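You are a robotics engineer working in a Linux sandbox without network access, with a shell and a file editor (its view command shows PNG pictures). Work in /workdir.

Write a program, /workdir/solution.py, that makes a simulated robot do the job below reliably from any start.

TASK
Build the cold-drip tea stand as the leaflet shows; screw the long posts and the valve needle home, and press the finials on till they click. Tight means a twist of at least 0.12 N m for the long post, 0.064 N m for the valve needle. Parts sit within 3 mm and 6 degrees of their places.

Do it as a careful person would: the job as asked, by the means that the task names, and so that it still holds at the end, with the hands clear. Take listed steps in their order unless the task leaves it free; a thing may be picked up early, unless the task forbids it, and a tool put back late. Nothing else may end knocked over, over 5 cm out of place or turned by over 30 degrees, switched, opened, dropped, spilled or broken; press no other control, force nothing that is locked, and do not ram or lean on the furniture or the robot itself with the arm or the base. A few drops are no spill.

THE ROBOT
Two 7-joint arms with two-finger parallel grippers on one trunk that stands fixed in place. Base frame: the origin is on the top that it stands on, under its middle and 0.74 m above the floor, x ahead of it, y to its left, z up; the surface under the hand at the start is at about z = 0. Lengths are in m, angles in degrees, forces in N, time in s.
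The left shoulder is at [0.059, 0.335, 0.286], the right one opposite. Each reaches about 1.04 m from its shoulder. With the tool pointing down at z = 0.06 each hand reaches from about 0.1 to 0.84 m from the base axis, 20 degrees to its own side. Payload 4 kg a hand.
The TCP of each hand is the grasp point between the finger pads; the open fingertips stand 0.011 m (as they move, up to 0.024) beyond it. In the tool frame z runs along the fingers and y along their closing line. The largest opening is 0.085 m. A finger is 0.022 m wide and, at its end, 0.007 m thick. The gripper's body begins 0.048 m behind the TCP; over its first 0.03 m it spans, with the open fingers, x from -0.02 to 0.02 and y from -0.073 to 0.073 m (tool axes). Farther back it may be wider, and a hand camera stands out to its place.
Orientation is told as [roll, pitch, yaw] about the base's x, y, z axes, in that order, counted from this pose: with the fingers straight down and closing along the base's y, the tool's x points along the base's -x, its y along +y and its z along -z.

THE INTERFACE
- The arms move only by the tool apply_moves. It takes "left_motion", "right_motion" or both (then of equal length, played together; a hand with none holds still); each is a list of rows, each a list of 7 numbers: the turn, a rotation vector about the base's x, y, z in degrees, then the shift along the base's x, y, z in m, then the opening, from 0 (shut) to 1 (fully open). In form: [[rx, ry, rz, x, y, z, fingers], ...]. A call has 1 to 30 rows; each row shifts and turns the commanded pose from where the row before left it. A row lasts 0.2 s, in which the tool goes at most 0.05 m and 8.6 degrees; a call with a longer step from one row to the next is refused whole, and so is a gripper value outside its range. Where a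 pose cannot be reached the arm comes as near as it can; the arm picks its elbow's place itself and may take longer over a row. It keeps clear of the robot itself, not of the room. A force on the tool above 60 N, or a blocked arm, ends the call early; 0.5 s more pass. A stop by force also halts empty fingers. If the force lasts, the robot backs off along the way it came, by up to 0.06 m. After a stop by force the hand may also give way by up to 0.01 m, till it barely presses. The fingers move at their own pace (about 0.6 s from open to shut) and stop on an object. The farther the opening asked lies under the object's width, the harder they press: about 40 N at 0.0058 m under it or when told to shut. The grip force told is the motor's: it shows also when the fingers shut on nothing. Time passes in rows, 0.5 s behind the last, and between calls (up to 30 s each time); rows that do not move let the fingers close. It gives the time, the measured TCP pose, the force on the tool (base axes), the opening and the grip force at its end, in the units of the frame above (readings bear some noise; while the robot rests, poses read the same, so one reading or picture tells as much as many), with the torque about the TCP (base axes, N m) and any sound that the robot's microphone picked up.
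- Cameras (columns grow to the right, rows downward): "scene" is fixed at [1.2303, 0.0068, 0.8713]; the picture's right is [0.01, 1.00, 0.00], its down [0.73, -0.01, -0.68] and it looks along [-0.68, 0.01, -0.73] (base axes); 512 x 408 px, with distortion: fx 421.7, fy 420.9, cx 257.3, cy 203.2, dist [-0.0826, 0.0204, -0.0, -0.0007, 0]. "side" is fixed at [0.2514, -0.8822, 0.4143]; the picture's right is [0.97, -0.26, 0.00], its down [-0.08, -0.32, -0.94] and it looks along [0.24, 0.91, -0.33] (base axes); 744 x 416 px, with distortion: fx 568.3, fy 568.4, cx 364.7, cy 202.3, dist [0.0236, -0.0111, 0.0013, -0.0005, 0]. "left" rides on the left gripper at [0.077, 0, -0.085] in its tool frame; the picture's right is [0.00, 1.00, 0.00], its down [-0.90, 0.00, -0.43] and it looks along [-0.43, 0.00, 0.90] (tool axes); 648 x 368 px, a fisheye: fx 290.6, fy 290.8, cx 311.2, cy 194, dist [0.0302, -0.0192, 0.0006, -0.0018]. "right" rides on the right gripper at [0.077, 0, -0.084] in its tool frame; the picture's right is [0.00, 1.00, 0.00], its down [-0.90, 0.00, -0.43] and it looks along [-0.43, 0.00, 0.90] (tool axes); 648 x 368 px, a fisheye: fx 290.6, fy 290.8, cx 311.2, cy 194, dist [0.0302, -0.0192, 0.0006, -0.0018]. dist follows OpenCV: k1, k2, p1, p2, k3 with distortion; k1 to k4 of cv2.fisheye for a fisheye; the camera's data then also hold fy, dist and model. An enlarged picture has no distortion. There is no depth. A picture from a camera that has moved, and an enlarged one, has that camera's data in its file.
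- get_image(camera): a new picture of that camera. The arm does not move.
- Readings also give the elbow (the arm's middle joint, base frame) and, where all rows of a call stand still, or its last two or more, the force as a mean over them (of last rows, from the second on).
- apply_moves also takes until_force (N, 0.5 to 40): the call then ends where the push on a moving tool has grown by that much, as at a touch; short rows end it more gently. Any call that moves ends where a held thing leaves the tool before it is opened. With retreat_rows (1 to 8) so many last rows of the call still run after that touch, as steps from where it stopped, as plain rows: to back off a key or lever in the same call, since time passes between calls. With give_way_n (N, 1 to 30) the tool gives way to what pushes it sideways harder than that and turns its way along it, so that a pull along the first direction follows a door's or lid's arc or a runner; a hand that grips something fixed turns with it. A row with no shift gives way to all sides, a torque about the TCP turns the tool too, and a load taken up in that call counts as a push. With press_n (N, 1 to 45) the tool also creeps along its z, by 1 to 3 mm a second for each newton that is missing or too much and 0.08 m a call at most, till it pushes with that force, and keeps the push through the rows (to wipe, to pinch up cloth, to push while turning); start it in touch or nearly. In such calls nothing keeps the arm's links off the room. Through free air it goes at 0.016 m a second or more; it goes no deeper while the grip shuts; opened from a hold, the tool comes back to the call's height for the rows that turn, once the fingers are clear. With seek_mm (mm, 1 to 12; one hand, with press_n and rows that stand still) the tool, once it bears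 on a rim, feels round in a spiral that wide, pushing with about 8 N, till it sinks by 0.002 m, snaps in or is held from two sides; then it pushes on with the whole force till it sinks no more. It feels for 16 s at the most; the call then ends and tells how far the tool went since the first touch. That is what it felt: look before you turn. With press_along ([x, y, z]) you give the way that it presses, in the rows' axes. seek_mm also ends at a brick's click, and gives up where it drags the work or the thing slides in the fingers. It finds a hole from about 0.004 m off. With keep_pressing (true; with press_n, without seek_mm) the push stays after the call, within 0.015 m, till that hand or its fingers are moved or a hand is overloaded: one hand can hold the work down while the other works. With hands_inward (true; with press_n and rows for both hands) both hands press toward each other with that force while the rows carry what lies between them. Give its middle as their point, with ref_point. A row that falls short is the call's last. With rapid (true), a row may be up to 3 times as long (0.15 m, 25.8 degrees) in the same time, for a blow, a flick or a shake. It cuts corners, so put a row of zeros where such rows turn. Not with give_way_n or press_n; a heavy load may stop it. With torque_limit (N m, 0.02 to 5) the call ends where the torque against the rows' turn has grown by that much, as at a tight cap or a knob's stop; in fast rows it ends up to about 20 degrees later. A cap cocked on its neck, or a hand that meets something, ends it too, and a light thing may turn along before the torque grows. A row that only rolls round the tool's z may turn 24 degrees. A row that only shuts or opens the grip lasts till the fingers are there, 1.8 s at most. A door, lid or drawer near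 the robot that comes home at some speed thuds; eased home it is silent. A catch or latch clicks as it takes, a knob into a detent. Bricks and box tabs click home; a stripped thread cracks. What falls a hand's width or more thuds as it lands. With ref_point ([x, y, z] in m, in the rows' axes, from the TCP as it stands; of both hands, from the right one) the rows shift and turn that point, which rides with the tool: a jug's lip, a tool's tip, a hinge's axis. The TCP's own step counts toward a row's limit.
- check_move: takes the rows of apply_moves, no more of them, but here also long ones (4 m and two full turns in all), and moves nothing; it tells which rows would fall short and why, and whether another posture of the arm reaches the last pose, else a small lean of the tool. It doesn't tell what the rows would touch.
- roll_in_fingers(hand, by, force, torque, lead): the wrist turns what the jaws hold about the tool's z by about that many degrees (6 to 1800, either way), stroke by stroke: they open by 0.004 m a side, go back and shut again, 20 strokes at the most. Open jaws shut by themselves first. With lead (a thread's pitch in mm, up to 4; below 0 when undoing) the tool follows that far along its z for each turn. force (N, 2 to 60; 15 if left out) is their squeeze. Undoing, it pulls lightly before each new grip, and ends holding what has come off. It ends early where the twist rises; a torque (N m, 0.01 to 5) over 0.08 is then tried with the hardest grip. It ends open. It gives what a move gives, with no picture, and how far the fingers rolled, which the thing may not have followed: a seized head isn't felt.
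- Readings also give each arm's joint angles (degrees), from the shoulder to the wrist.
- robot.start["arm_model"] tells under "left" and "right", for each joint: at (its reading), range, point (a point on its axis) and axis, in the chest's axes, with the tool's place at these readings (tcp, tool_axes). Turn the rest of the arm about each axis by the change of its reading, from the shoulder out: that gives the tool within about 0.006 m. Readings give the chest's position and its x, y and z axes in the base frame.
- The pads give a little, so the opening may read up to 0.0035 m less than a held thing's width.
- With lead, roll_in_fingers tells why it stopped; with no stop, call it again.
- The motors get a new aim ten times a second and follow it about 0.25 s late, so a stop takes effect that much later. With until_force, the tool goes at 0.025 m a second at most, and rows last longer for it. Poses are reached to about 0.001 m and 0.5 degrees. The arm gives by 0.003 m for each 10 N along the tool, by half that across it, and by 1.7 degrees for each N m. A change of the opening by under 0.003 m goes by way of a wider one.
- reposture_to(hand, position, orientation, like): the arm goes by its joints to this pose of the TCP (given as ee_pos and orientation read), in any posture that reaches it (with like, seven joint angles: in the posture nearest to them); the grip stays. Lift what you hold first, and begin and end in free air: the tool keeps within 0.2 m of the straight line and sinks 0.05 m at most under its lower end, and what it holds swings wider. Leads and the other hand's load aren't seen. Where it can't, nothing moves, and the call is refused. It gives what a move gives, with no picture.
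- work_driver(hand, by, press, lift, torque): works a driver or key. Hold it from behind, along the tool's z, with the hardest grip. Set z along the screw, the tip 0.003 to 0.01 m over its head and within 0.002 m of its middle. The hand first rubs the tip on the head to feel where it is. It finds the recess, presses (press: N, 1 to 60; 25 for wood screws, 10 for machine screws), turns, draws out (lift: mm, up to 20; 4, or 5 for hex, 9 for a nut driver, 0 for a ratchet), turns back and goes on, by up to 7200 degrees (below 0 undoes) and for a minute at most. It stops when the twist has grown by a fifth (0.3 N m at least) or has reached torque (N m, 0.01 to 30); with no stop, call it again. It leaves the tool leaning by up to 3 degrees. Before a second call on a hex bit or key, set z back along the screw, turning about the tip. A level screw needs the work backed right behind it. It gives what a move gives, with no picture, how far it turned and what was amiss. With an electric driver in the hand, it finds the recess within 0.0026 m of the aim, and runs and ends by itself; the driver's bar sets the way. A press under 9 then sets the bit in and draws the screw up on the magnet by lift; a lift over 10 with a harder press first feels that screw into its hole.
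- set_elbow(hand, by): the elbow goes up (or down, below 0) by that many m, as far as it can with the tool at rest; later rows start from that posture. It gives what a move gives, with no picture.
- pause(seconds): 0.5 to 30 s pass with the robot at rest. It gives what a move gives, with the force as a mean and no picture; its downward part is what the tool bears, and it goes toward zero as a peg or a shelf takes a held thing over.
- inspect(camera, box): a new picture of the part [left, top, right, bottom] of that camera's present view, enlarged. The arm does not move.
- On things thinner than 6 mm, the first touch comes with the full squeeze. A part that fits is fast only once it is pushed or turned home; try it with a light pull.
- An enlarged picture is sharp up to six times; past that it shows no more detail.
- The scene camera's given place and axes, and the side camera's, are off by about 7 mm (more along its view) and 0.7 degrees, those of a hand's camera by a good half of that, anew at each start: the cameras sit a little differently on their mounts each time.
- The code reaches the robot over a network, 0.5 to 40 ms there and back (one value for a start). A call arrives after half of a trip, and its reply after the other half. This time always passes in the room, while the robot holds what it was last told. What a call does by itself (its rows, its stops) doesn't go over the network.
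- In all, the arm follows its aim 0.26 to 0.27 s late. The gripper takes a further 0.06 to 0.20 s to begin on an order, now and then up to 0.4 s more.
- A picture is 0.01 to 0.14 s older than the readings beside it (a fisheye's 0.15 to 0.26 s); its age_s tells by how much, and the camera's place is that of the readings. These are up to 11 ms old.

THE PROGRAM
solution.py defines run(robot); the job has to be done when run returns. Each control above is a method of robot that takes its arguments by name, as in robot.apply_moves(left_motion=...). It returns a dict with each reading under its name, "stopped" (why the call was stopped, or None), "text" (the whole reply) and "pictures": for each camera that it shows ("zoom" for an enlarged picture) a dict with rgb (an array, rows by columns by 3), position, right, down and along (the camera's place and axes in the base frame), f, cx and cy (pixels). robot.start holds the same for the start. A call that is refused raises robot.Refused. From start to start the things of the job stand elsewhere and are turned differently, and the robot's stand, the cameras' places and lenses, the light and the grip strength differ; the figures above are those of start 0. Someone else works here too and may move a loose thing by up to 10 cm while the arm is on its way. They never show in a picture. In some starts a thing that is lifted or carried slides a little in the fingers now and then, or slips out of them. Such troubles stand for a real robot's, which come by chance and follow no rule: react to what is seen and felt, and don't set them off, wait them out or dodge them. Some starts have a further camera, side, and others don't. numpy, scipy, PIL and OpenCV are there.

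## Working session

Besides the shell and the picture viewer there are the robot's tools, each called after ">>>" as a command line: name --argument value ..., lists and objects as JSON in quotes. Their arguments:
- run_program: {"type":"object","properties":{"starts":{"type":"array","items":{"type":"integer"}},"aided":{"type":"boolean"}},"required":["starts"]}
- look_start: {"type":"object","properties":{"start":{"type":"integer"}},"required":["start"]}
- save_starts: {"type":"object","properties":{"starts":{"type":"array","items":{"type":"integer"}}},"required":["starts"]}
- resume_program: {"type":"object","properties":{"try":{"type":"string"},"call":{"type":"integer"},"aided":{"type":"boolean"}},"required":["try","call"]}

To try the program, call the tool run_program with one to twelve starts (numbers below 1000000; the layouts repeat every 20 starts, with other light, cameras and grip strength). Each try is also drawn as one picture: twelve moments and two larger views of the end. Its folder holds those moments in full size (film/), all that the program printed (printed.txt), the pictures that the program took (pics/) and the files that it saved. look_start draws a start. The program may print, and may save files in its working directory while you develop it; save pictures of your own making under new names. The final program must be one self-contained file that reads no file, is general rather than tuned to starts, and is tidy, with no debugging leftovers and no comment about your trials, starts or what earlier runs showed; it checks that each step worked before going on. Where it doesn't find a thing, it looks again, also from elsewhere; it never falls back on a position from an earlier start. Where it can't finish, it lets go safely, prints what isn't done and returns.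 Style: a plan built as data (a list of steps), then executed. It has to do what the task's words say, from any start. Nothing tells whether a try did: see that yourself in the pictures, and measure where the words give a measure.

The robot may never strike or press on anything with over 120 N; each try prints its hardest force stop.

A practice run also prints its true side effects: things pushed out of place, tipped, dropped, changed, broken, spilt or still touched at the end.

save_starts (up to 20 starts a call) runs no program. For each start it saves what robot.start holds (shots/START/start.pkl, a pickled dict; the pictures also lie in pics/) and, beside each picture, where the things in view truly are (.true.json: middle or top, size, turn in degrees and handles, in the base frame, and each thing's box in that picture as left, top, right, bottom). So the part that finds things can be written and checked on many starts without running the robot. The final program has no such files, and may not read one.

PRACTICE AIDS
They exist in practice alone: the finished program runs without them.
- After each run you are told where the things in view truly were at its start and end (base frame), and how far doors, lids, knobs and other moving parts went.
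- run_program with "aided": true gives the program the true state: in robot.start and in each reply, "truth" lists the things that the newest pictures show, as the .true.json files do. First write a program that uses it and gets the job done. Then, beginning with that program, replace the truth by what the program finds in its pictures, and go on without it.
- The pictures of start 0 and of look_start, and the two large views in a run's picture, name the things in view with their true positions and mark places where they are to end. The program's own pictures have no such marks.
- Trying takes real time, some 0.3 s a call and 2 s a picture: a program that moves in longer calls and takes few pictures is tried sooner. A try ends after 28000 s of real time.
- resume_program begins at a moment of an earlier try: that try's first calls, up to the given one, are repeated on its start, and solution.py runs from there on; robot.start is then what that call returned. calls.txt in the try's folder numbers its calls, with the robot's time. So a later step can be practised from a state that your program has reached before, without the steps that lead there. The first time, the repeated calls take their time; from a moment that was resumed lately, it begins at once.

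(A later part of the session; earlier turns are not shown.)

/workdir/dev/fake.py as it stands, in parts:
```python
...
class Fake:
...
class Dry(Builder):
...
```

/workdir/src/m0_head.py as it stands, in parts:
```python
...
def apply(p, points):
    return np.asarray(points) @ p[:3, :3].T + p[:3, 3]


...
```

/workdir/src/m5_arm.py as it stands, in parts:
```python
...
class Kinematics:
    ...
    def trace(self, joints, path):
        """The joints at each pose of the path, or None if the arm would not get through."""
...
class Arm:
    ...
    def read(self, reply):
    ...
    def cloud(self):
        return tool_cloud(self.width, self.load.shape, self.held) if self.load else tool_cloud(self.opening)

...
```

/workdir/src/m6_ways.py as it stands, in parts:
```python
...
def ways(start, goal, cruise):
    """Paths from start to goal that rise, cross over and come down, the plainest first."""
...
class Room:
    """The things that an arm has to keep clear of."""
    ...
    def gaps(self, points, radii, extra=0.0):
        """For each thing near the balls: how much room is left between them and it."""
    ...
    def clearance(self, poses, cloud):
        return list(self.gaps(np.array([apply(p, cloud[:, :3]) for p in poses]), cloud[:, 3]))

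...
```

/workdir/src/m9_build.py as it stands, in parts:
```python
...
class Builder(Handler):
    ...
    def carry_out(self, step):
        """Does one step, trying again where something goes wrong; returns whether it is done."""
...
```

```bash
cd /workdir && cat src/m9_build.py; cat dev/fake.py
```

```text
# ---------------------------------------------------------------- building

@dataclass(frozen=True)
class Step:
    """One part and how it is fitted; lengths are in mm, from the middle of the plinth's foot."""
    part: str
    on: str = None  # the part that gives it its place
    x: float = 0  # where its foot ends: along the plinth
    z: float = 0  # and above it
    rise: float = 20  # how far above that it is clear of the stand
    depth: float = 0  # how far it slides on or in
    thread: float = 0  # how far it is then screwed in, at 1 mm a turn
    twist: float = 0  # the twist (N m) that it is screwed to
    click: bool = False

    @property
    def seat(self):
        return shift(self.x * MM, 0, self.z * MM)


SIDES = (POST_X, -POST_X)
PLAN = [
    Step("plinth"),
    *(Step("long post", "plinth", x, 16, rise=25, depth=7, thread=4, twist=0.17) for x in SIDES),
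    Step("coaster", "plinth", 0, 16, rise=20, depth=3),
    Step("beaker", "coaster", 0, 28, rise=18),
    Step("shelf", "long post", 0, 116, rise=34, depth=20),
    Step("dripper", "shelf", 0, 102, rise=46, depth=24),
    Step("strainer", "dripper", 0, 116, rise=50, depth=36),
    Step("spreader", "strainer", 0, 155, rise=22, depth=6),
    *(Step("short post", "long post", x, 126, rise=25, depth=10) for x in SIDES),
    Step("shelf", "short post", 0, 196, rise=32, depth=17),
    *(Step("finial", "short post", x, 206, rise=22, depth=7, click=True) for x in SIDES),
    Step("tank", "shelf", 0, 197, rise=42, depth=9),
    Step("needle", "tank", 0, 210, rise=77, depth=10, thread=3, twist=0.09),
    Step("lid", "tank", 0, 266, rise=46, depth=6),
]
FRAME = ("plinth", "long post", "shelf", "short post")
ATTEMPTS = 7
STROKE, WRIST_RANGE = 208, 140
LOOSE, OVER_SEAT, SEATED, THREADED, FAST = range(5)


@dataclass
class Job:
    """How far a step has come."""
    step: Step
    stage: int = LOOSE
    arm: Arm = None
    part: Thing = None
    misses: int = 0  # insertions that failed with the present grasp
    turned: float = 0
    stand_checked: bool = False

    @property
    def in_hand(self):
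        return bool(self.arm and self.arm.load)


class Builder(Handler):
    """Carries out the steps of the plan."""

    def __init__(self, robot):
        super().__init__(robot)
        self.done, self.job = [], None

    def carry_out(self, step):
        """Does one step, trying again where something goes wrong; returns whether it is done."""
        self.job = Job(step)
        for _ in range(ATTEMPTS):
            try:
                if not self.loose:
                    self.get_bearings([each.part for each in PLAN])
                self.free_hands(self.job)
                part = self.fit(self.job) if step.on else self.lay_plinth()
            except Trouble as trouble:
                print(f"{step.part}: {trouble}")
            else:
                self.loose.remove(part)
                self.built.append(Thing(step.part, part.pose, margin=0.0))
                self.done.append(step)
                return True
        return False

    def free_hands(self, job):
        """Sets down a part that is held in a way that is of no use."""
        for arm in self.arms:
            if arm.load and (arm is not job.arm or job.misses > 1 and job.step.part != "needle"):
                job.stage, job.arm = LOOSE, None
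                self.put_back(arm)

    def finish(self):
        """Lets go of what is still held and takes both hands clear."""
        for arm in sorted(self.arms, key=lambda arm: not arm.load):
            try:
                if arm.load and self.job.stage >= SEATED:
                    arm.let_go()
                    arm.rise_to(arm.aim[2, 3] + STANDOFF)
                elif arm.load:
                    self.put_back(arm)
                self.park(arm)
            except Trouble as trouble:
                print(f"{arm.hand} hand: {trouble}")

    def lay_plinth(self):
        """Sees to it that the plinth lies where the stand can be built on it."""
        def within_reach(place):
            tools = [place @ s.seat @ shift(z=SHAPES[s.part].height + 0.015) @ DOWN for s in PLAN if s.thread]
            return all(min(arm.model.strain(tool) for arm in self.arms) < 1.1 for tool in tools)

        for _ in range(4):
            plinth, = self.candidates("plinth")
            if not within_reach(plinth.pose):
                self.reposition(plinth, within_reach)
                continue
            plinth.known = any([self.calibrate_on(arm, plinth, NEAR_STATIONS)
                                for arm in sorted(self.arms, key=Arm.is_home)])
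            if plinth.known:
                return plinth
        raise Trouble("it does not lie within reach")

    def fit(self, job):
        """Takes a step on from where it stands; returns the fitted part."""
        step = job.step
        if job.stage == LOOSE and not job.in_hand:
            self.fetch(job)
        if job.stage < SEATED and job.in_hand:
            self.insert(job)
        if job.stage < FAST and (step.thread or step.click):
            if not job.in_hand or step.thread and angle(job.arm.tool[:3, 2], -UP) > 4:
                self.check_fit(job)
                self.grip_from_above(job)
            if step.thread:
                self.screw_home(job)
            else:
                self.click_home(job)
        self.check_fit(job)
        return job.part

    def seats(self, step):
        """The poses in which the step's part may be put on the stand."""
        return spun([(0.0, moved(self.built[0].pose @ step.seat, UP * step.thread * MM))], step.part)

    def fetch(self, job):
        """Takes the step's part in a hand that can fit it, setting it down another way first where need be."""
        step, job.arm, job.misses = job.step, None, 0
        seats, rise = self.seats(step), (step.rise + step.thread) * MM
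        tilts = UPRIGHT_TILTS + STEEP_TILTS * (step.part == "needle")
        for _ in range(8):
            parts = self.candidates(step.part)
            parts = [job.part] if job.part in parts else parts
            choice = ((step.thread and self.choose_grasp(parts, (0,), seats, rise))
                      or self.choose_grasp(parts, tilts, seats, rise))
            if not choice:
                self.reposition(parts[0])
            elif self.pick(*choice):
                job.arm, job.part, _ = choice
                return
        raise Trouble("no grasp suits it")

    def grip_from_above(self, job):
        """Takes hold of the part where it sits, with the hand upright."""
        choice = self.choose_grasp([job.part], (0,), self.seats(job.step), job.step.rise * MM)
        if not choice or not self.take_hold(*choice):
            raise Trouble("no hand gets hold of it from above")
        job.arm, job.stage = choice[0], max(job.stage, SEATED)

    def fit_built(self, things, views, screens, sigma, reach=0.0, yaw=0.0):
        """Lays some of the built parts on the pictures: how they have to be moved, and how well they then fit."""
        frame = self.built[0].pose
        shape = Assembly([(t.shape, inverse(frame) @ t.pose) for t in things])
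        screens = screens + [(t.shape, t.pose) for t in self.built if t not in things and reach < 0.05]
        place = frame @ turn("z", yaw)
        if reach:
            place = best_shift(shape, views, place, np.eye(3), reach, screens, steps=max(8, int(reach / 0.005)))
        place, quality = fit_pose(shape, views, place, sigma, screens=screens,
                                  spreads=[s for s in (3, 2, 1.5, 1, 0.6, 0.4) if s < 1.6 * sigma[0]])
        return standing([*place[:2, 3], MAT_TOP], heading(place)) @ inverse(frame), quality

    def move_stand(self, motion):
        for thing in self.built:
            thing.pose = motion @ thing.pose

    def measure_stand(self, job, view, screens):
        """Brings the place of all that is built up to date, and looks for it anew if it is not seen there."""
        frame = [t for t in self.built if t.name in FRAME]
        motion, quality = self.fit_built(frame, [view], screens, [1.5, 1.5, 0.3, 0, 0, 0.4])
        if quality < 0.7:
            wider = self.fit_built(frame, [view], screens, [3, 3, 0.3, 0, 0, 3], reach=0.012)
            motion, quality = wider if wider[1] > quality + 0.2 else (motion, quality)
        if quality > 0.3:
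            self.move_stand(motion)
        elif not job.stand_checked:
            job.stand_checked = True
            views = self.views(job.arm, self.built[0].middle, 0.25, [(0.5, 0), (0.5, 80)], job.arm.azimuth)
            fits = [self.fit_built(self.built, views, [], [3, 3, 0.3, 0, 0, 3], 0.12, yaw)
                    for yaw in (range(-30, 31, 5) if views else ())]
            motion, quality = max(fits, key=lambda fit: fit[1], default=(None, 0))
            if quality > 0.3:
                self.move_stand(motion)
            raise Trouble("the stand was not seen in its place")

    def measure_seat(self, job, view, place):
        """Where the job's part, now at place, has to go; measured on the parts that it goes on."""
        step, screens = job.step, [(job.part.shape, place)]
        self.measure_stand(job, view, screens)
        plinth, offsets = self.built[0].pose, []
        hosts = [(thing, done) for thing, done in zip(self.built[1:], self.done[1:])
                 if thing.name == step.on and (done.x == step.x or step.part == "shelf")]
        for thing, done in hosts[-2 if step.part == "shelf" else -1:]:
            motion, quality = self.fit_built([thing], [view], screens, [0.7, 0.7, 0.2, 0, 0, 0.2])
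            offsets.append(((motion if quality > 0.35 else np.eye(4)) @ thing.pose - plinth @ done.seat)[:3, 3])
        offset = np.mean(offsets, 0) * [1, 1, 0] * (1 if step.depth else 0.5) if offsets else 0
        return moved(plinth @ step.seat, offset + UP * step.thread * MM * (job.stage < FAST))

    def insert(self, job):
        """Puts the load on its seat, or on the start of its thread, and keeps hold of it."""
        arm, step, rise = job.arm, job.step, job.step.rise * MM
        job.misses += 1
        _, view = self.hover(arm, self.seats(step), rise)
        place = arm.tool @ arm.held
        seat = self.measure_seat(job, view, place)
        if step.part == "shelf":
            target = seat @ turn("z", 180 * (seat[:3, 0] @ place[:3, 0] < 0))
        else:
            target = upright(place, seat[:3, 3])
        tool = target @ inverse(arm.held)
        arm.creep(moved(tool, UP * rise))
        job.stage, job.part.pose, arm.aim = OVER_SEAT, target, arm.tool
        if not arm.creep(moved(tool, UP * (step.depth + 5) * MM)):
            arm.aim = moved(arm.aim, (arm.tool - arm.aim)[:3, 3] / 2)
            if not arm.creep(moved(tool, -UP * 0.004), step=0.002):
                arm.creep(moved(tool, -UP * 0.008), step=0.002)

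        def within(millimetres):
            return (step.click and arm.clicked) or arm.tool[2, 3] - tool[2, 3] < millimetres * MM

        allowed = np.clip(0.3 * step.depth, 2, 3) if step.depth else 6
        if not within(allowed):
            arm.press(8)
        if not within(allowed) and arm.press(10, seek_mm=4):
            allowed = max(allowed, min(step.depth - 2, 5))
        if not within(allowed):
            arm.rise_to(tool[2, 3] + rise)
            raise Trouble("it does not go in")
        job.stage, job.misses = SEATED, 0

    def room_to_turn(self, arm, part, centred):
        """The least and the most degrees by which the hand can turn from the pose centred."""
        room, cloud = self.room(arm, without=part), tool_cloud(part.width + 0.012)

        def free(degrees):
            return room.crowding([centred @ turn("z", degrees)], cloud) < np.inf

        return [max(itertools.takewhile(free, range(0, 300 * way, 8 * way)), key=abs, default=0) for way in (-1, 1)]

    def screw_home(self, job):
        """Turns the part stroke by stroke, pressing it down, till it stops twice in a row at the step's twist."""
        arm, step = job.arm, job.step
        foot = (arm.tool @ arm.held)[:3, 3]
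        centred = upright(arm.tool @ DOWN, [*foot[:2], arm.tool[2, 3]]) @ DOWN
        least, most = self.room_to_turn(arm, job.part, centred)
        job.stage, at, stopped, limit = THREADED, 0, False, job.turned + (step.thread + 2) * 360
        while job.turned < limit:
            middle = at - arm.roll
            low, high = max(least, middle - WRIST_RANGE), min(most, middle + WRIST_RANGE)
            span = min(high - low, STROKE)
            if span < 40:
                raise Trouble("there is no room to turn it")
            first = np.clip(middle - span / 2, low, high - span)
            arm.let_go()
            turns = np.linspace(at, first, int(abs(at - first) / 22) + 2)[1:]
            arm.travel([centred @ turn("z", degrees) for degrees in turns], rapid=True)
            if not arm.grip(job.part):
                raise Trouble("the fingers did not close on it")
            force = np.clip(10 + 8 * (job.turned / 360 - step.thread - 0.5), 10, 24)
            degrees, tight = arm.twist(span, 3 if stopped else 8, force, step.twist)
            at, job.turned = first + degrees, job.turned + degrees
            if tight and stopped and degrees < 30:
                if job.turned < 360:
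                    raise Trouble("it jams")
                job.stage = FAST
                return
            stopped = tight
        raise Trouble("it does not get tight")

    def click_home(self, job):
        """Presses the part harder and harder till it has clicked."""
        for force in (12, 25, 40):
            if not job.arm.clicked:
                job.arm.press(force)
        job.stage = FAST if job.arm.clicked else OVER_SEAT
        if job.stage < FAST:
            job.arm.rise_to(job.arm.tool[2, 3] + job.step.rise * MM)
            raise Trouble("it does not click")

    def check_fit(self, job):
        """Takes the hand away and looks whether the part sits in its place; where in doubt, from more sides."""
        arm, part, shape = job.arm, job.part, job.part.shape
        if arm.load:
            arm.let_go()
        part.pose, part.score = upright(part.pose, self.seats(job.step)[0][1][:3, 3]), 1.0
        top = apply(part.pose, UP * shape.height)
        arm.rise_to(top[2] + 0.07)
        views = self.views(arm, top, 0.11, [(0.16, 0)], arm.azimuth) or [arm.look(top, 0.11)]
        seat = self.measure_seat(job, views[0], part.pose)
        start, screens = upright(part.pose, seat[:3, 3]), [(t.shape, t.pose) for t in self.built]

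        def sits(place):
            return distance(place, seat) < 3 * MM and angle(place[:3, 2], UP) < 6

        place, quality = fit_pose(shape, views, start, [2, 2, 1, 3, 3, 1], screens=screens)
        if job.stage < SEATED or quality < 0.25 or not sits(place):
            views += self.views(arm, top, 0.11, [(0.2, 70), (0.2, -70)], arm.azimuth)
            raised = moved(start, UP * max(job.step.depth, 3) * MM / 2)
            starts = [start, moved(start, UP * job.step.depth * MM),
                      *(tipped(shape, raised, axis, lean) for axis in "xy" for lean in (12, -12))]
            fits = [fit_pose(shape, views, s, [3, 3, 3, 6, 6, 2], screens=screens) for s in starts]
            place, quality = max(fits, key=lambda fit: fit[1] + 0.15 * sits(fit[0]))
        seen = quality > (0.25 if sits(place) else 0.45)
        if job.stage >= THREADED or (sits(place) if seen else job.stage == SEATED):
            part.pose = upright(place, [*place[:2, 3], seat[2, 3]]) if seen and sits(place) else start
            return
        job.stage, part.pose, part.known = LOOSE, place, True
        if not seen:
            part.lose()
        raise Trouble("it does not sit right" if seen else "it is not in its place")


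def run(robot):
    builder = Builder(robot)
    for number, step in enumerate(PLAN):
        if not builder.carry_out(step):
            print("Not done:", ", ".join(each.part for each in PLAN[number:]))
            break
    else:
        print("The stand is built.")
    builder.finish()
# the planner against a kinematic stand-in for the robot
exec(open('/workdir/dev/lib.py').read())
import time
SC=pickle.load(open('/workdir/dev/scenes.pkl','rb'))
class Fake:
    Refused=RuntimeError
    def __init__(s,i):
        s.start=pickle.load(open(f'/workdir/shots/{i}/start.pkl','rb'))
        s.K={h:Kinematics(s.start,h) for h in HANDS}; s.q={h:np.radians(s.start[h+'_joint angles']) for h in HANDS}
        s.cmd={h:s.K[h].forward(s.q[h])[0] for h in HANDS}; s.w={h:.085 for h in HANDS}; s.part=0; s.turned=0; s.stops=0; s.q7=[]; s.t=0; s.n=0; s.rep=0
        s.start.update(s.reply()); s.floor=None
    def reply(s,stopped=None):
        r=dict(stopped=stopped,text='',clock=s.t); s.n+=1
        for h in HANDS:
            T=s.K[h].forward(s.q[h])[0]
            r.update({h+'_ee_pos':T[:3,3],h+'_orientation':Rotation.from_matrix((T@DOWN)[:3,:3]).as_euler('xyz',degrees=True),h+'_joint angles':np.degrees(s.q[h]),h+'_grip_width':s.w[h],h+'_force':[0,0,0],h+'_torque':[0,0,0],h+'_gripper_force':0})
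        return r
    def apply_moves(s,left_motion=None,right_motion=None,until_force=None,rapid=False,press_n=None,torque_limit=None,**kw):
        h='left' if left_motion else 'right'; rows=left_motion or right_motion; assert len(rows)<=30
        for r in rows:
            assert np.linalg.norm(r[3:6])<=.05 and np.linalg.norm(r[:3])<=(25.8 if rapid else 8.6),r
            nxt=nudged(s.cmd[h],np.r_[r[3:6],np.radians(r[:3])])
            if until_force and 0<-r[5]<0.0021 and r is rows[-2 if len(rows)>1 else -1] and r[6]==0: return s.reply('touch')
            if torque_limit:
                if s.turned>1200 and abs(r[2])>1: s.stops+=1; s.turned*=s.stops%2; return s.reply('the torque grew')
                s.turned+=-r[2]; s.q7.append(np.degrees(s.q[h][6]))
            s.cmd[h]=nxt; s.t+=max(.2,np.linalg.norm(r[3:6])/.025 if until_force else 0)
            for _ in range(4): s.q[h]=np.clip(s.q[h]+s.K[h].step(s.q[h],s.cmd[h])[0],*np.radians(s.start["arm_model"][h]["range"]).T)
            s.w[h]=max(r[6]*.085,s.part if r[6]==0 else 0)
        s.t+=.5
        if os.environ.get('Q'): print('   ',h,len(rows),'rapid' if rapid else '',torque_limit or '',np.degrees(s.q[h]).round(),(s.cmd[h][:3,3]*1000).round(),round(distance(s.cmd[h],s.K[h].forward(s.q[h])[0])*1000))
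        r=s.reply(); r['heard']='snap'
        if press_n: s.cmd[h]=moved(s.cmd[h],-UP*.0006*press_n)
        return r
    def check_move(s,**kw): return dict(text='ok')
    def reposture_to(s,hand,position,orientation,like):
        s.q[hand]=np.radians(like); s.cmd[hand]=s.K[hand].forward(s.q[hand])[0]; s.t+=4; s.rep+=1; return s.reply()
def look(s,point,radius): s.robot.pics=getattr(s.robot,'pics',0)+1; return 'view'
Arm.look=look
class Dry(Builder):
    def __init__(s,robot,i,spin=None):
        super().__init__(robot); s.robot=robot; s.i=i; s.log=[]; s.spin=spin
    def get_bearings(s,names):
        for arm in s.arms: arm.rise_to(.37)
        n=len(s.overview(0)); d=SC[s.i]
        T=Table.__new__(Table); T.__dict__.update(d['table']); T.things=[Thing("table", np.eye(4), margin=0.0), Thing("mat", T.mat, Shape(Solid(rod(1, -20, MAT_TOP / MM), ("mat",), core=T.half / MM)), margin=0.0)]
        s.table=T; s.leaflet=Thing('leaflet',d['leaflet'],margin=6*MM)
        P=[p for k,p in d['parts'] if k=='plinth'][0]
        s.log.append(f'views {n}')
        for arm in s.arms: s.calibrate_on(arm,Thing('plinth',P),FAR_STATIONS)
        s.loose=[Thing(k,p) for k,p in d['parts']]
        for t in s.loose:
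            t.known=t.tilt<6 and t.name!='finial'
            if t.name=='needle': s.fixtures.append(Thing("holder", standing(t.pose[:3, 3])))
            if s.spin is not None and 80<t.tilt<100 or s.spin is not None and t.tilt==76: t.pose=tipped(t.shape,t.pose,'z',s.spin)
    def calibrate_on(s,arm,plinth,stations):
        n=len(s.views(arm, plinth.pose[:3, 3], 0.14, stations, heading(arm.home @ DOWN))); s.log[-1]+=f' c{n}'; return n>1
    def confirm(s,arm,part): arm.look(0,0); s.robot.part=part.width; return True
    def search(s,views,*a,**k):
        if len(views)<3: s.log.append(f'(study {len(views)})')
        class S:
            def find(_,*a,**k): return s.studying.pose,.9
        return S()
    def study(s,part): s.studying=part; super().study(part)
    def measure_load(s,arm,view): pass
    def measure_seat(s,job,view,place): return moved(s.built[0].pose@job.step.seat,UP*job.step.thread*MM*(job.stage<FAST))
    def take_stock(s,*a): raise RuntimeError('stock')
    def take_hold(s,arm,part,grasp):
        c=min(s.room(arm,without=part).clearance(column(grasp.tool,STANDOFF),tool_cloud(grasp.opening)),default=.02)
        r=super().take_hold(arm,part,grasp)
        s.log.append(f"{part.name[:5]}:{arm.hand[0].upper()}{grasp.tilt or ''}"+('' if grasp.opening-part.width>.012 or grasp.opening==WIDEST else 'n')+('' if r else '?'))
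        if VERB: print(part.name,arm.hand,grasp.tilt,'held',(grasp.held[:3,3]*1000).round(1),'clear',round(c*1000,1),np.degrees(arm.joints).round())
        return r
    def room_to_turn(s,*a):
        r=super().room_to_turn(*a)
        if r!=[-296,296]: s.log.append(f'(span {r})')
        return r
    def set_down(s,arm,targets):
        part=arm.load; super().set_down(arm,targets); s.log.append(f'(down T{part.tilt:.0f})')
def fit_pose(shape,views,start,*a,**k): return start,1.0
VERB=os.environ.get('V')
if __name__=='__main__':
  for a in sys.argv[1:]:
    i=int(a); t=time.time(); R=Fake(i); b=Dry(R,i,float(os.environ['SPIN']) if 'SPIN' in os.environ else None)
    for step in PLAN:
        if not b.carry_out(step): b.log.append('FAILED '+step.part); break
    b.finish(); print(i,*b.log,f'| robot {R.t:.0f}s calls {R.n} pics {R.pics} rep {R.rep} q7 {min(R.q7,default=0):.0f}..{max(R.q7,default=0):.0f} cpu {time.time()-t:.0f}s',flush=True)
```

```bash
cd /workdir && cat dev/harness.py dev/lib.py dev/t4.py dev/why3.py build.sh lg.sh
```

```text
import pickle, time, traceback, resource, builtins
np.set_printoptions(precision=4, suppress=True, linewidth=200)
LOG = open("log.txt", "w", buffering=1)
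TEXT = open("texts.txt", "w", buffering=1)
STATE = dict(clock=0.0, truth=[], n=0, depth=0)
def log(*a):
    print(f"[{STATE['n']:4d} {STATE['clock']:6.1f}]" + "  " * STATE["depth"], *a, file=LOG)
def say(*a):
    builtins.print(f"[{STATE['n']}]", *a); log("SAY", *a)
    STATE["said"] = STATE.get("said", 0) + 1
    if STATE["said"] > int(CFG.get("TROUBLES", 99)): raise RuntimeError("enough trouble")
def P(p):
    if p is None: return "None"
    return f"({p[0,3]*1000:.1f},{p[1,3]*1000:.1f},{p[2,3]*1000:.1f} z=({p[0,2]:.3f},{p[1,2]:.3f},{p[2,2]:.3f}) h{heading(p):.1f})"
def brief(x):
    if isinstance(x, Arm): return x.hand
    if isinstance(x, Thing): return f"{x.name}{P(x.pose)}s{x.score:.2f}"
    if isinstance(x, Step): return f"{x.part}@{x.x},{x.z}"
    if isinstance(x, Grasp): return f"Grasp(t{x.tilt} o{x.opening*1000:.0f} held{P(x.held)})"
    if isinstance(x, View): return f"view{getattr(x,'n','?')}"
    if isinstance(x, np.ndarray): return P(x) if x.shape == (4, 4) else str(x.round(4)) if x.size < 8 else "array"
    if isinstance(x, (list, tuple)): return "[" + ",".join(brief(y) for y in x) + "]" if len(x) < 5 else f"list{len(x)}"
    if isinstance(x, float): return f"{x:.3f}"
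    if callable(x) or isinstance(x, (Shape, Camera, Room)): return "."
    return str(x)[:60]
class Logged:
    def __init__(s, robot):
        s._r = robot; s.start = robot.start; s.Refused = robot.Refused
    def __getattr__(s, name):
        f = getattr(s._r, name)
        def call(**kw):
            try: r = f(**kw)
            except Exception as e:
                STATE["n"] = s._r._n - 1; log("!!", name, repr(e)[:300]); raise
            STATE["n"] = s._r._n - 1; STATE["clock"] = r.get("clock", STATE["clock"])
            if r.get("truth"): STATE["truth"] = r["truth"]
            if name == "check_move":
                if "fall short" in r["text"]: log("check_move:", r["text"][:300].replace("\n", " | "))
                return r
            if name == "inspect": return r
            if STATE["clock"] > float(CFG.get("CLOCK", 1e9)): raise RuntimeError("out of time")
            if r["stopped"] or "press_n" in kw: print(STATE["n"], r["text"], "\n", file=TEXT)
            hands = [kw["hand"]] if "hand" in kw else [h for h in HANDS if h + "_motion" in kw]
            opts = {k: (round(v, 3) if isinstance(v, float) else v) for k, v in kw.items() if "motion" not in k and k not in ("hand", "position", "orientation", "like", "press_along")}
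            for h in hands:
                rows = np.array(kw.get(h + "_motion", [[0] * 7]))
                log(f"{name[:5]} {h[0].upper()} n{len(rows)} d{(rows[:,3:6].sum(0)*1000).round(1)}", opts or "", "->", (np.array(r[h + "_ee_pos"]) * 1000).round(1), np.array(r[h + "_orientation"]).round(1),
                    f"w{r[h+'_grip_width']*1000:.1f} g{r[h+'_gripper_force']:.0f} F{np.array(r[h+'_force']).round(1)} Tz{r[h+'_torque'][2]:.2f}", "STOP " + r["stopped"] if r["stopped"] else "")
            known = ("left joints allow", "right joints allow", "clock", "left_", "right_", "chest", "stopped", "pictures", "truth", "text")
            extra = {k: v for k, v in r.items() if not k.startswith(known)}
            lines = [l for l in r["text"].split("\n") if l.strip() and not l.startswith(known)]
            if extra or lines: log("    extra", extra, lines)
            return r
        return call
def traced(cls, name, after=None, enter=False):
    f = getattr(cls, name) if isinstance(cls, type) else cls[name]
    def g(*a, **kw):
        args = " ".join(brief(x) for x in (a[1:] if isinstance(cls, type) else a))
        if enter: log(">", name, args)
        t = time.process_time(); STATE["depth"] += 1
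        try: r = f(*a, **kw)
        except Trouble as e:
            STATE["depth"] -= 1; log("<", name, "TROUBLE", e); raise
        STATE["depth"] -= 1
        log("<", name, "" if enter else args, "=", brief(r), f"cpu{time.process_time()-t:.1f}")
        if after: after(r, *a)
        return r
    setattr(cls, name, g) if isinstance(cls, type) else cls.__setitem__(name, g)
VIEWS = open("views.pkl", "wb")
_look = Arm.look
def look(s, point, radius):
    v = _look(s, point, radius); v.n = STATE["n"]
    pickle.dump(dict(n=v.n, hand=s.hand, tool=s.tool, width=s.width, mount=s.camera.mount, mat=s.camera.mat_colour, given=v.given, f=v.focal, c=v.centre,
                     load=s.load and s.load.name, held=s.held, truth=STATE["truth"], things=[(t.name, t.pose) for t in BUILDER[0].things() if t.name in SHAPES],
                     built=len(BUILDER[0].built)), VIEWS); VIEWS.flush()
    log("look", s.hand, (np.array(point) * 1000).round(), f"r{radius*1000:.0f} dist{np.linalg.norm(v.eye-point)*1000:.0f} f{v.focal:.0f}")
    return v
Arm.look = look
def near_truth(point, reach=0.03):
    T = STATE["truth"]; T = T["things"] if isinstance(T, dict) else T
    for t in T:
        d = np.array(t["centre"]) - point
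        if np.linalg.norm(d) < reach: log("      truth", t["name"], (d * 1000).round(1), "yaw", t.get("yaw"), "tilt", t.get("tilt"), "z", t.get("foot_top_z"))
def stock(r, b, *a):
    for t in b.loose: log("   ", brief(t), f"tilt{t.tilt:.0f}")
BUILDER = []
for _n in ("get_bearings", "study", "fetch", "pick", "insert", "screw_home", "reposition", "set_down", "carry_out", "park", "finish", "lay_plinth"):
    if _n == "park": continue
    if hasattr(Builder, _n): traced(Builder, _n, enter=True)
traced(Builder, "take_stock", stock, enter=True)
traced(Builder, "confirm", lambda r, b, arm, part: near_truth(part.middle))
traced(Builder, "measure_load", lambda r, b, arm, *a: (log("      held", P(arm.held)), near_truth(apply(arm.tool @ arm.held, arm.load.shape.middle))))
traced(Builder, "check_fit", lambda r, b, arm, step, part: near_truth(apply(b.built[0].pose @ step.seat, part.shape.middle), 0.012))
for _n in ("choose_grasp", "measure_stand", "measure_seat", "calibrate_on", "carry"):
    traced(Builder, _n)
traced(globals(), "calibrate")
_fit_pose = fit_pose
def fit_pose(shape, views, start, *a, **kw):
    r = _fit_pose(shape, views, start, *a, **kw)
    if sys._getframe(1).f_code.co_name != "refine":
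        who = sys._getframe(1).f_code.co_name; who = sys._getframe(2).f_code.co_name if who == "fit_built" else who
        log("fit", who, f"q{r[1]:.2f} d", ((r[0] - start)[:3, 3] * 1000).round(1), "rot", turn_between(start, r[0]).round(1))
    return r
import sys
class Saver(pickle.Pickler):
    def persistent_id(s, o):
        if isinstance(o, Logged): return ("robot",)
        if isinstance(o, type) and globals().get(o.__name__) is o and o.__module__ == Builder.__module__: return ("class", o.__name__)
        if isinstance(o, Shape):
            for k, v in SHAPES.items():
                if v is o: return ("shape", k)
class Loader(pickle.Unpickler):
    def persistent_load(s, i):
        return s.robot if i[0] == "robot" else globals()[i[1]] if i[0] == "class" else SHAPES[i[1]]
_carry_out = Builder.carry_out
def carry_out(s, step):
    k = PLAN.index(step)
    if k < len(s.done): return True
    if k >= int(CFG.get("STOP", 99)): return False
    ok = _carry_out(s, step)
    if ok:
        replies = [a.reply for a in s.arms]
        for a in s.arms: a.reply = None
        with open(f"ck{k+1:02d}_{STATE['n']}.pkl", "wb") as f: Saver(f).dump(s.__dict__)
        for a, r in zip(s.arms, replies): a.reply = r
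    return ok
Builder.carry_out = carry_out
_init = Builder.__init__
def init(s, robot):
    BUILDER.append(s)
    if "RESUME" in CFG:
        L = Loader(open("/workdir/" + CFG["RESUME"], "rb")); L.robot = robot; s.__dict__.update(L.load()); s.done = PLAN[:len(s.done)]
        if "after_resume" in globals(): after_resume(s, robot)
    else: _init(s, robot)
Builder.__init__ = init
_run = run
def run(robot):
    global print
    print = lambda *a, **kw: builtins.print(*a, **kw) if "file" in kw else say(*a)
    t = time.process_time()
    try: _run(Logged(robot))
    except Exception:
        log(traceback.format_exc()); builtins.print(traceback.format_exc()[-900:])
    builtins.print(f"clock {STATE['clock']:.0f} calls {STATE['n']} cpu {time.process_time()-t:.0f} mem {resource.getrusage(0).ru_maxrss//1024}")
import pickle,glob,json,sys,os
for f in sorted(glob.glob('/workdir/src/m*.py')): exec(compile(open(f).read(),f,'exec'))
np.set_printoptions(precision=4,suppress=True,linewidth=170)
def draw(view,items,scale=1):
    im=cv2.resize(view.image.astype(np.uint8)[:,:,::-1],None,fx=scale,fy=scale,interpolation=cv2.INTER_CUBIC).copy()
    for shape,place in items:
        idx,uv,ac,m=edge_points(view,shape,place)
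        for p in uv: cv2.circle(im,tuple(np.round(((p+.5)*scale-.5)*16).astype(int)),12,(255,0,255),-1,cv2.LINE_AA,4)
    return im
def grid(ims,cols,w,out):
    ims=[cv2.resize(i,(w,int(i.shape[0]*w/i.shape[1])),interpolation=cv2.INTER_AREA) for i in ims]
    h=max(i.shape[0] for i in ims)
    ims=[np.vstack([i,np.zeros((h-i.shape[0],w,3),np.uint8)]) for i in ims]
    while len(ims)%cols: ims.append(ims[0]*0)
    cv2.imwrite(out,np.vstack([np.hstack(ims[k:k+cols]) for k in range(0,len(ims),cols)]))
def survey(i):
    return pickle.load(open(sorted(glob.glob(f'/workdir/runs/01[12]_start{i}/survey.pkl'))[0],'rb'))
def ray(v,uv):
    d=np.r_[(np.array(uv)-v.centre)/v.focal,1]; return v.eye,unit(v.pose[:3,:3]@d)
def tri(obs):
    A=np.zeros((3,3));b=np.zeros(3)
    for v,uv in obs:
        o,d=ray(v,uv); M=np.eye(3)-np.outer(d,d); A+=M; b+=M@o
    return np.linalg.solve(A,b)
def onplane(v,uv,z):
    o,d=ray(v,uv); return o+d*(z-o[2])/d[2]
NAMES={'stand plinth':'plinth','cork coaster':'coaster','white beaker':'beaker','stand shelf':'shelf','short post':'short post','green dripper':'dripper','leaf strainer':'strainer','red spreader':'spreader','water tank':'tank','tank lid':'lid','long post':'long post','brass finial':'finial'}
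def truth(i):
    out={}
    for f in glob.glob(f'/workdir/shots/{i}/pics/*.true.json'):
        for t in json.load(open(f))['things']: out[(t['name'],tuple(t['centre']))]=dict(t,kind=NAMES[t['name']])
    return list(out.values())
def views_of(i,cams=None):
    cams=cams or {h:Camera() for h in HANDS}; out=[]
    for z in survey(i)['views'][:12]:
        T=z['tool'][z['hand']] if isinstance(z['tool'],dict) else z['tool']
        v=View(z,cams[z['hand']],T,0.085); v.hand=z['hand']; v.tag=z['tag']; out.append(v)
    for h in HANDS: cams[h].mat_colour=mat_colour([v for v in out if v.hand==h and v.tag=='survey'])
    return cams,out
def calibrated(i):
    M=pickle.load(open('/workdir/dev/mounts.pkl','rb'))[i]
    return views_of(i,{h:Camera(M[h]) for h in HANDS})
PAL={"mat":(90,60,30),"table":(60,90,90),"floor":(0,50,50),"white":(255,255,255),"black":(0,0,0),"steel":(140,140,140),"glass":(255,220,0),"wood":(120,190,240),"glossy wood":(220,200,255),"shaded wood":(40,100,180),"dark wood":(160,0,160),"brass":(0,255,255),"green":(0,200,0),"leaves":(120,255,160),"red":(0,0,255),"orange":(0,140,255)}
def classmap(v):
    return sum(v.colours[k][...,None]/255*np.array(c) for k,c in PAL.items()).clip(0,255).astype(np.uint8)
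def run_views(run):
    out={}; f=open(f'/workdir/runs/{run}/views.pkl','rb')
    while True:
        try: d=pickle.load(f)
        except EOFError: break
        out[d['n']]=d
    g=sorted(glob.glob(f'/workdir/runs/{run}/pics/*_zoom.png'),key=lambda f:int(os.path.basename(f).split('_')[0]))
    if len(g)!=len(out): print('pics',len(g),'views',len(out))
    for d,f in zip(list(out.values())[::-1],g[::-1]): d['file']=f
    return out
def load_view(run,d):
    rgb=cv2.imread(d['file'])[:,:,::-1]; G=d['given']
    v=View(dict(rgb=rgb,f=d['f'],cx=d['c'][0],cy=d['c'][1],right=G[:3,0],down=G[:3,1],along=G[:3,2],position=G[:3,3]),Camera(d['mount'],d['mat']),d['tool'],d['width']); v.d=d; v.n=d['n']
    return v
exec(open('/workdir/dev/lib.py').read())
import time
ORDER=['plinth','shelf','shelf','dripper','spreader','needle','coaster','long post','long post','beaker','lid','short post','short post','strainer','tank','finial','finial']
for i in map(int,sys.argv[1:]):
    cams,V=calibrated(i); V=V[:6]; t0=time.time()
    mat=Table(V); L,q=find_leaflet(V)
    S=Search(V,mat,*WORK_AREA); S.claim(LEAFLET_FACE,L@LEAFLET_LEAN); tr=truth(i); line=f'{i}:'; items=[]; sc=[]
    for n in ORDER:
        P,s=S.find(n)
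        if P is None: line+=f' [{n} NONE]'; continue
        S.claim(SHAPES[n],P); items.append((SHAPES[n],P)); c=apply(P,SHAPES[n].middle); tilt=angle(P[:3,2],UP); sc.append(int(s*100))
        if n=='needle':
            if tilt>6: line+=f' [needle {np.round(c,3)} T{tilt:.0f}]'
            continue
        t=min((t for t in tr if t['kind']==n),key=lambda t:np.linalg.norm(c-t['centre'])); e=np.linalg.norm(c-t['centre'])*1000
        if e>4 or abs(tilt-t['tilt'])>6: line+=f" [{n} e{e:.0f} T{tilt:.0f}/{t['tilt']} s{s:.2f}]"
    print(line,'|',*sc,f'{time.time()-t0:.0f}s',flush=True)
    grid([draw(v,items)[:520] for v in V],3,648,f'pics/det{i}.png')
exec(open('/workdir/dev/fake.py').read().split("if __name__")[0])
i,n=int(sys.argv[1]),int(sys.argv[2])
R=Fake(i); b=Dry(R,i)
for step in PLAN[:n]: assert b.carry_out(step)
name=PLAN[n].part
def timed(name):
    f=getattr(Dry,name)
    def g(s,*a,**k):
        t=time.time(); r=f(s,*a,**k); print(name,f'{time.time()-t:.1f}s',(len(r) if isinstance(r,list) else bool(r)),a[1] if name=='choose_grasp' else '',flush=True); return r
    setattr(Dry,name,g)
for k in ('choose_grasp','free_spots','way_to_place'): timed(k)
_r=Room.route
def route(s,model,joints,start,goal,*a,**k):
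    t=time.time(); r=_r(s,model,joints,start,goal,*a,**k)
    if not r: print('   no route',f'{time.time()-t:.1f}s',np.degrees(joints).round(),start[:3,3],goal[:3,3],goal[:3,2],model.shoulder[1]>0,flush=True)
    return r
Room.route=route
print([(t.name,t.middle,t.tilt) for t in b.loose if t.name==name])
b.carry_out(PLAN[n]); b.carry_out(PLAN[n+1]); print(b.log[-8:])
#!/bin/bash
# build.sh            -> final solution.py
# build.sh dev [k=v]  -> with the logging harness (RESUME=path STOP=n)
cd /workdir
python3 - "$@" <<'P'
import glob,sys
parts=[open(f).read().strip('\n') for f in sorted(glob.glob('src/m*.py'))]
text='\n\n\n'.join(parts)+'\n'
if len(sys.argv)>1:
    cfg=dict(a.split('=',1) for a in sys.argv[2:])
    text+='\n\nCFG = '+repr(cfg)+'\n'+open('dev/harness.py').read()
    if 'EXTRA' in cfg: text+='\n'+open(cfg['EXTRA']).read()
open('solution.py','w').write(text)
compile(text,'solution.py','exec'); print(text.count('\n'),'lines')
P
#!/bin/bash
# lg.sh run from to
awk -v a=${2:-0} -v b=${3:-99999} '{n=substr($0,2,4)+0} n>=a && n<=b' runs/$1/log.txt | grep -v 'joints allow a turn about the tool.s z of": \[[-0-9., ]*\]} \["[a-z]* joints allow[^"]*"\]$' | grep -v '> park\|< park\|< pick\|< fetch\|< carry \|< measure_load\|< measure_stand' | sed -e 's/  */ /g' -e 's/stopped in row//; s/: the force on the tool changed by as much as was.*//; s/ cpu0\.[0-9]//; s/ z=(-\?0.000,-\?0.000,1.000)//g' | cut -c1-${W:-190}
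```

```bash
cd /workdir && cat > dev/why4.py <<'E'
exec(open('/workdir/dev/fake.py').read().split("if __name__")[0])
i,n=int(sys.argv[1]),int(sys.argv[2])
R=Fake(i); b=Dry(R,i)
for step in PLAN[:n]: assert b.carry_out(step)
_r=Room.route
cnt=[0]
def route(s,model,joints,start,goal,cloud,then=(),accept=None):
    t=time.time(); r=_r(s,model,joints,start,goal,cloud,then,accept)
    if not r and time.time()-t>.5:
        print('   no route',f'{time.time()-t:.1f}s',np.degrees(joints).round(),start[:3,3],start[:3,2],goal[:3,3],goal[:3,2],model.shoulder[1]>0,flush=True)
        cruise = CRUISE - min(np.min(cloud[:, :3] @ p[2, :3]) for p in (start, goal))
        ends = [min(s.clearance([p], cloud), default=s.FAR) - 2 * MM for p in (start, goal)]
        print('ends',ends)
        for k,(spin,path) in enumerate(ways(start,goal,cruise)):
            post=model.trace(joints,[*path,*then])
            if post is None: print(k,round(spin),'stuck'); continue
            points = np.array([apply(p, cloud[:, :3]) for p in [start,*path]])
            safe=.015
            for end, gap in zip((points[0], points[-1]), ends):
                safe = np.minimum(safe, gap + 0.2 * np.linalg.norm(points - end, axis=2))
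            bones = np.array([model.bones(j) for j in post[::2] + post[-1:]])
            out=[]
            for th in s.things:
                rr=Room([th]); g=list(rr.gaps(points,cloud[:,3]+safe)); gb=list(rr.gaps(bones,.055,extra=.04))
                if g and g[0]<0: out.append(f'{th.name} {g[0]*1000:.1f}')
                if gb and gb[0]<0: out.append(f'bone:{th.name} {gb[0]*1000:.1f}')
            print(k,round(spin),out)
            if k>25: break
        cnt[0]+=1
        if cnt[0]>1: sys.exit()
    return r
Room.route=route
b.carry_out(PLAN[n]); b.carry_out(PLAN[n+1]); print(b.log[-8:])
E
OMP_NUM_THREADS=1 timeout 500 python3 dev/why4.py 11 12
```

```text
   no route 1.1s [ 32.  21. -12. 118.   6.  42.  32.] [ 0.3231 -0.0944  0.136 ] [ 0. -0. -1.] [ 0.3216 -0.0405  0.1028] [ 0.3214 -0.5567 -0.766 ] False
ends [np.float64(0.1493271562646986), np.float64(0.03961191722270023)]
0 140 ['bone:leaflet -8.4', 'shelf -10.0', 'bone:mast -74.5']
1 -220 stuck
2 140 ['bone:leaflet -8.4', 'shelf -10.0', 'bone:mast -74.5']
3 -220 stuck
4 140 ['bone:leaflet -8.4', 'shelf -10.1', 'bone:mast -74.5']
5 -220 stuck
6 140 ['bone:leaflet -8.4', 'shelf -10.0', 'bone:mast -74.5']
7 -220 stuck
8 140 ['bone:leaflet -8.4', 'bone:mast -48.9']
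9 -220 stuck
10 140 ['bone:leaflet -8.4', 'long post -26.8', 'shelf -18.3', 'dripper -19.8', 'strainer -21.3', 'spreader -14.1', 'short post -29.5', 'shelf -21.3', 'bone:mast -94.8']
11 -220 stuck
12 140 ['bone:leaflet -8.4', 'bone:mast -29.5']
13 -220 stuck
14 140 ['bone:leaflet -8.4', 'bone:mast -40.1']
15 -220 stuck
16 140 ['bone:leaflet -8.4', 'bone:mast -34.0']
17 -220 stuck
18 140 ['bone:leaflet -8.4', 'bone:mast -44.5']
19 -220 stuck
20 140 ['bone:leaflet -8.4', 'bone:mast -27.9']
21 -220 stuck
22 140 ['bone:leaflet -8.4', 'long post -14.9', 'shelf -18.3', 'short post -27.8', 'shelf -21.3', 'bone:mast -73.3']
23 -220 stuck
24 140 ['bone:leaflet -8.4']
25 -220 stuck
26 140 ['bone:leaflet -8.4', 'bone:mast -7.5']
   no route 1.1s [ 32.  21. -12. 118.   6.  42.  32.] [ 0.3231 -0.0944  0.136 ] [ 0. -0. -1.] [ 0.3216 -0.0405  0.1028] [ 0.3214 -0.5567 -0.766 ] False
ends [np.float64(0.1493271562646986), np.float64(0.03961191722270023)]
0 140 ['bone:leaflet -8.4', 'shelf -10.0', 'bone:mast -74.5']
1 -220 stuck
2 140 ['bone:leaflet -8.4', 'shelf -10.0', 'bone:mast -74.5']
3 -220 stuck
4 140 ['bone:leaflet -8.4', 'shelf -10.1', 'bone:mast -74.5']
5 -220 stuck
6 140 ['bone:leaflet -8.4', 'shelf -10.0', 'bone:mast -74.5']
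7 -220 stuck
8 140 ['bone:leaflet -8.4', 'bone:mast -48.9']
9 -220 stuck
10 140 ['bone:leaflet -8.4', 'long post -25.5', 'shelf -18.3', 'dripper -19.8', 'strainer -20.0', 'spreader -12.2', 'short post -29.5', 'shelf -21.3', 'bone:mast -94.8']
11 -220 stuck
12 140 ['bone:leaflet -8.4', 'bone:mast -28.9']
13 -220 stuck
14 140 ['bone:leaflet -8.4', 'bone:mast -39.7']
15 -220 stuck
16 140 ['bone:leaflet -8.4', 'bone:mast -33.5']
17 -220 stuck
18 140 ['bone:leaflet -8.4', 'bone:mast -44.2']
19 -220 stuck
20 140 ['bone:leaflet -8.4', 'bone:mast -27.8']
21 -220 stuck
22 140 ['bone:leaflet -8.4', 'long post -12.3', 'shelf -17.8', 'short post -26.3', 'shelf -21.3', 'bone:mast -73.0']
23 -220 stuck
24 140 ['bone:leaflet -8.4']
25 -220 stuck
26 140 ['bone:leaflet -8.4', 'bone:mast -7.5']
```

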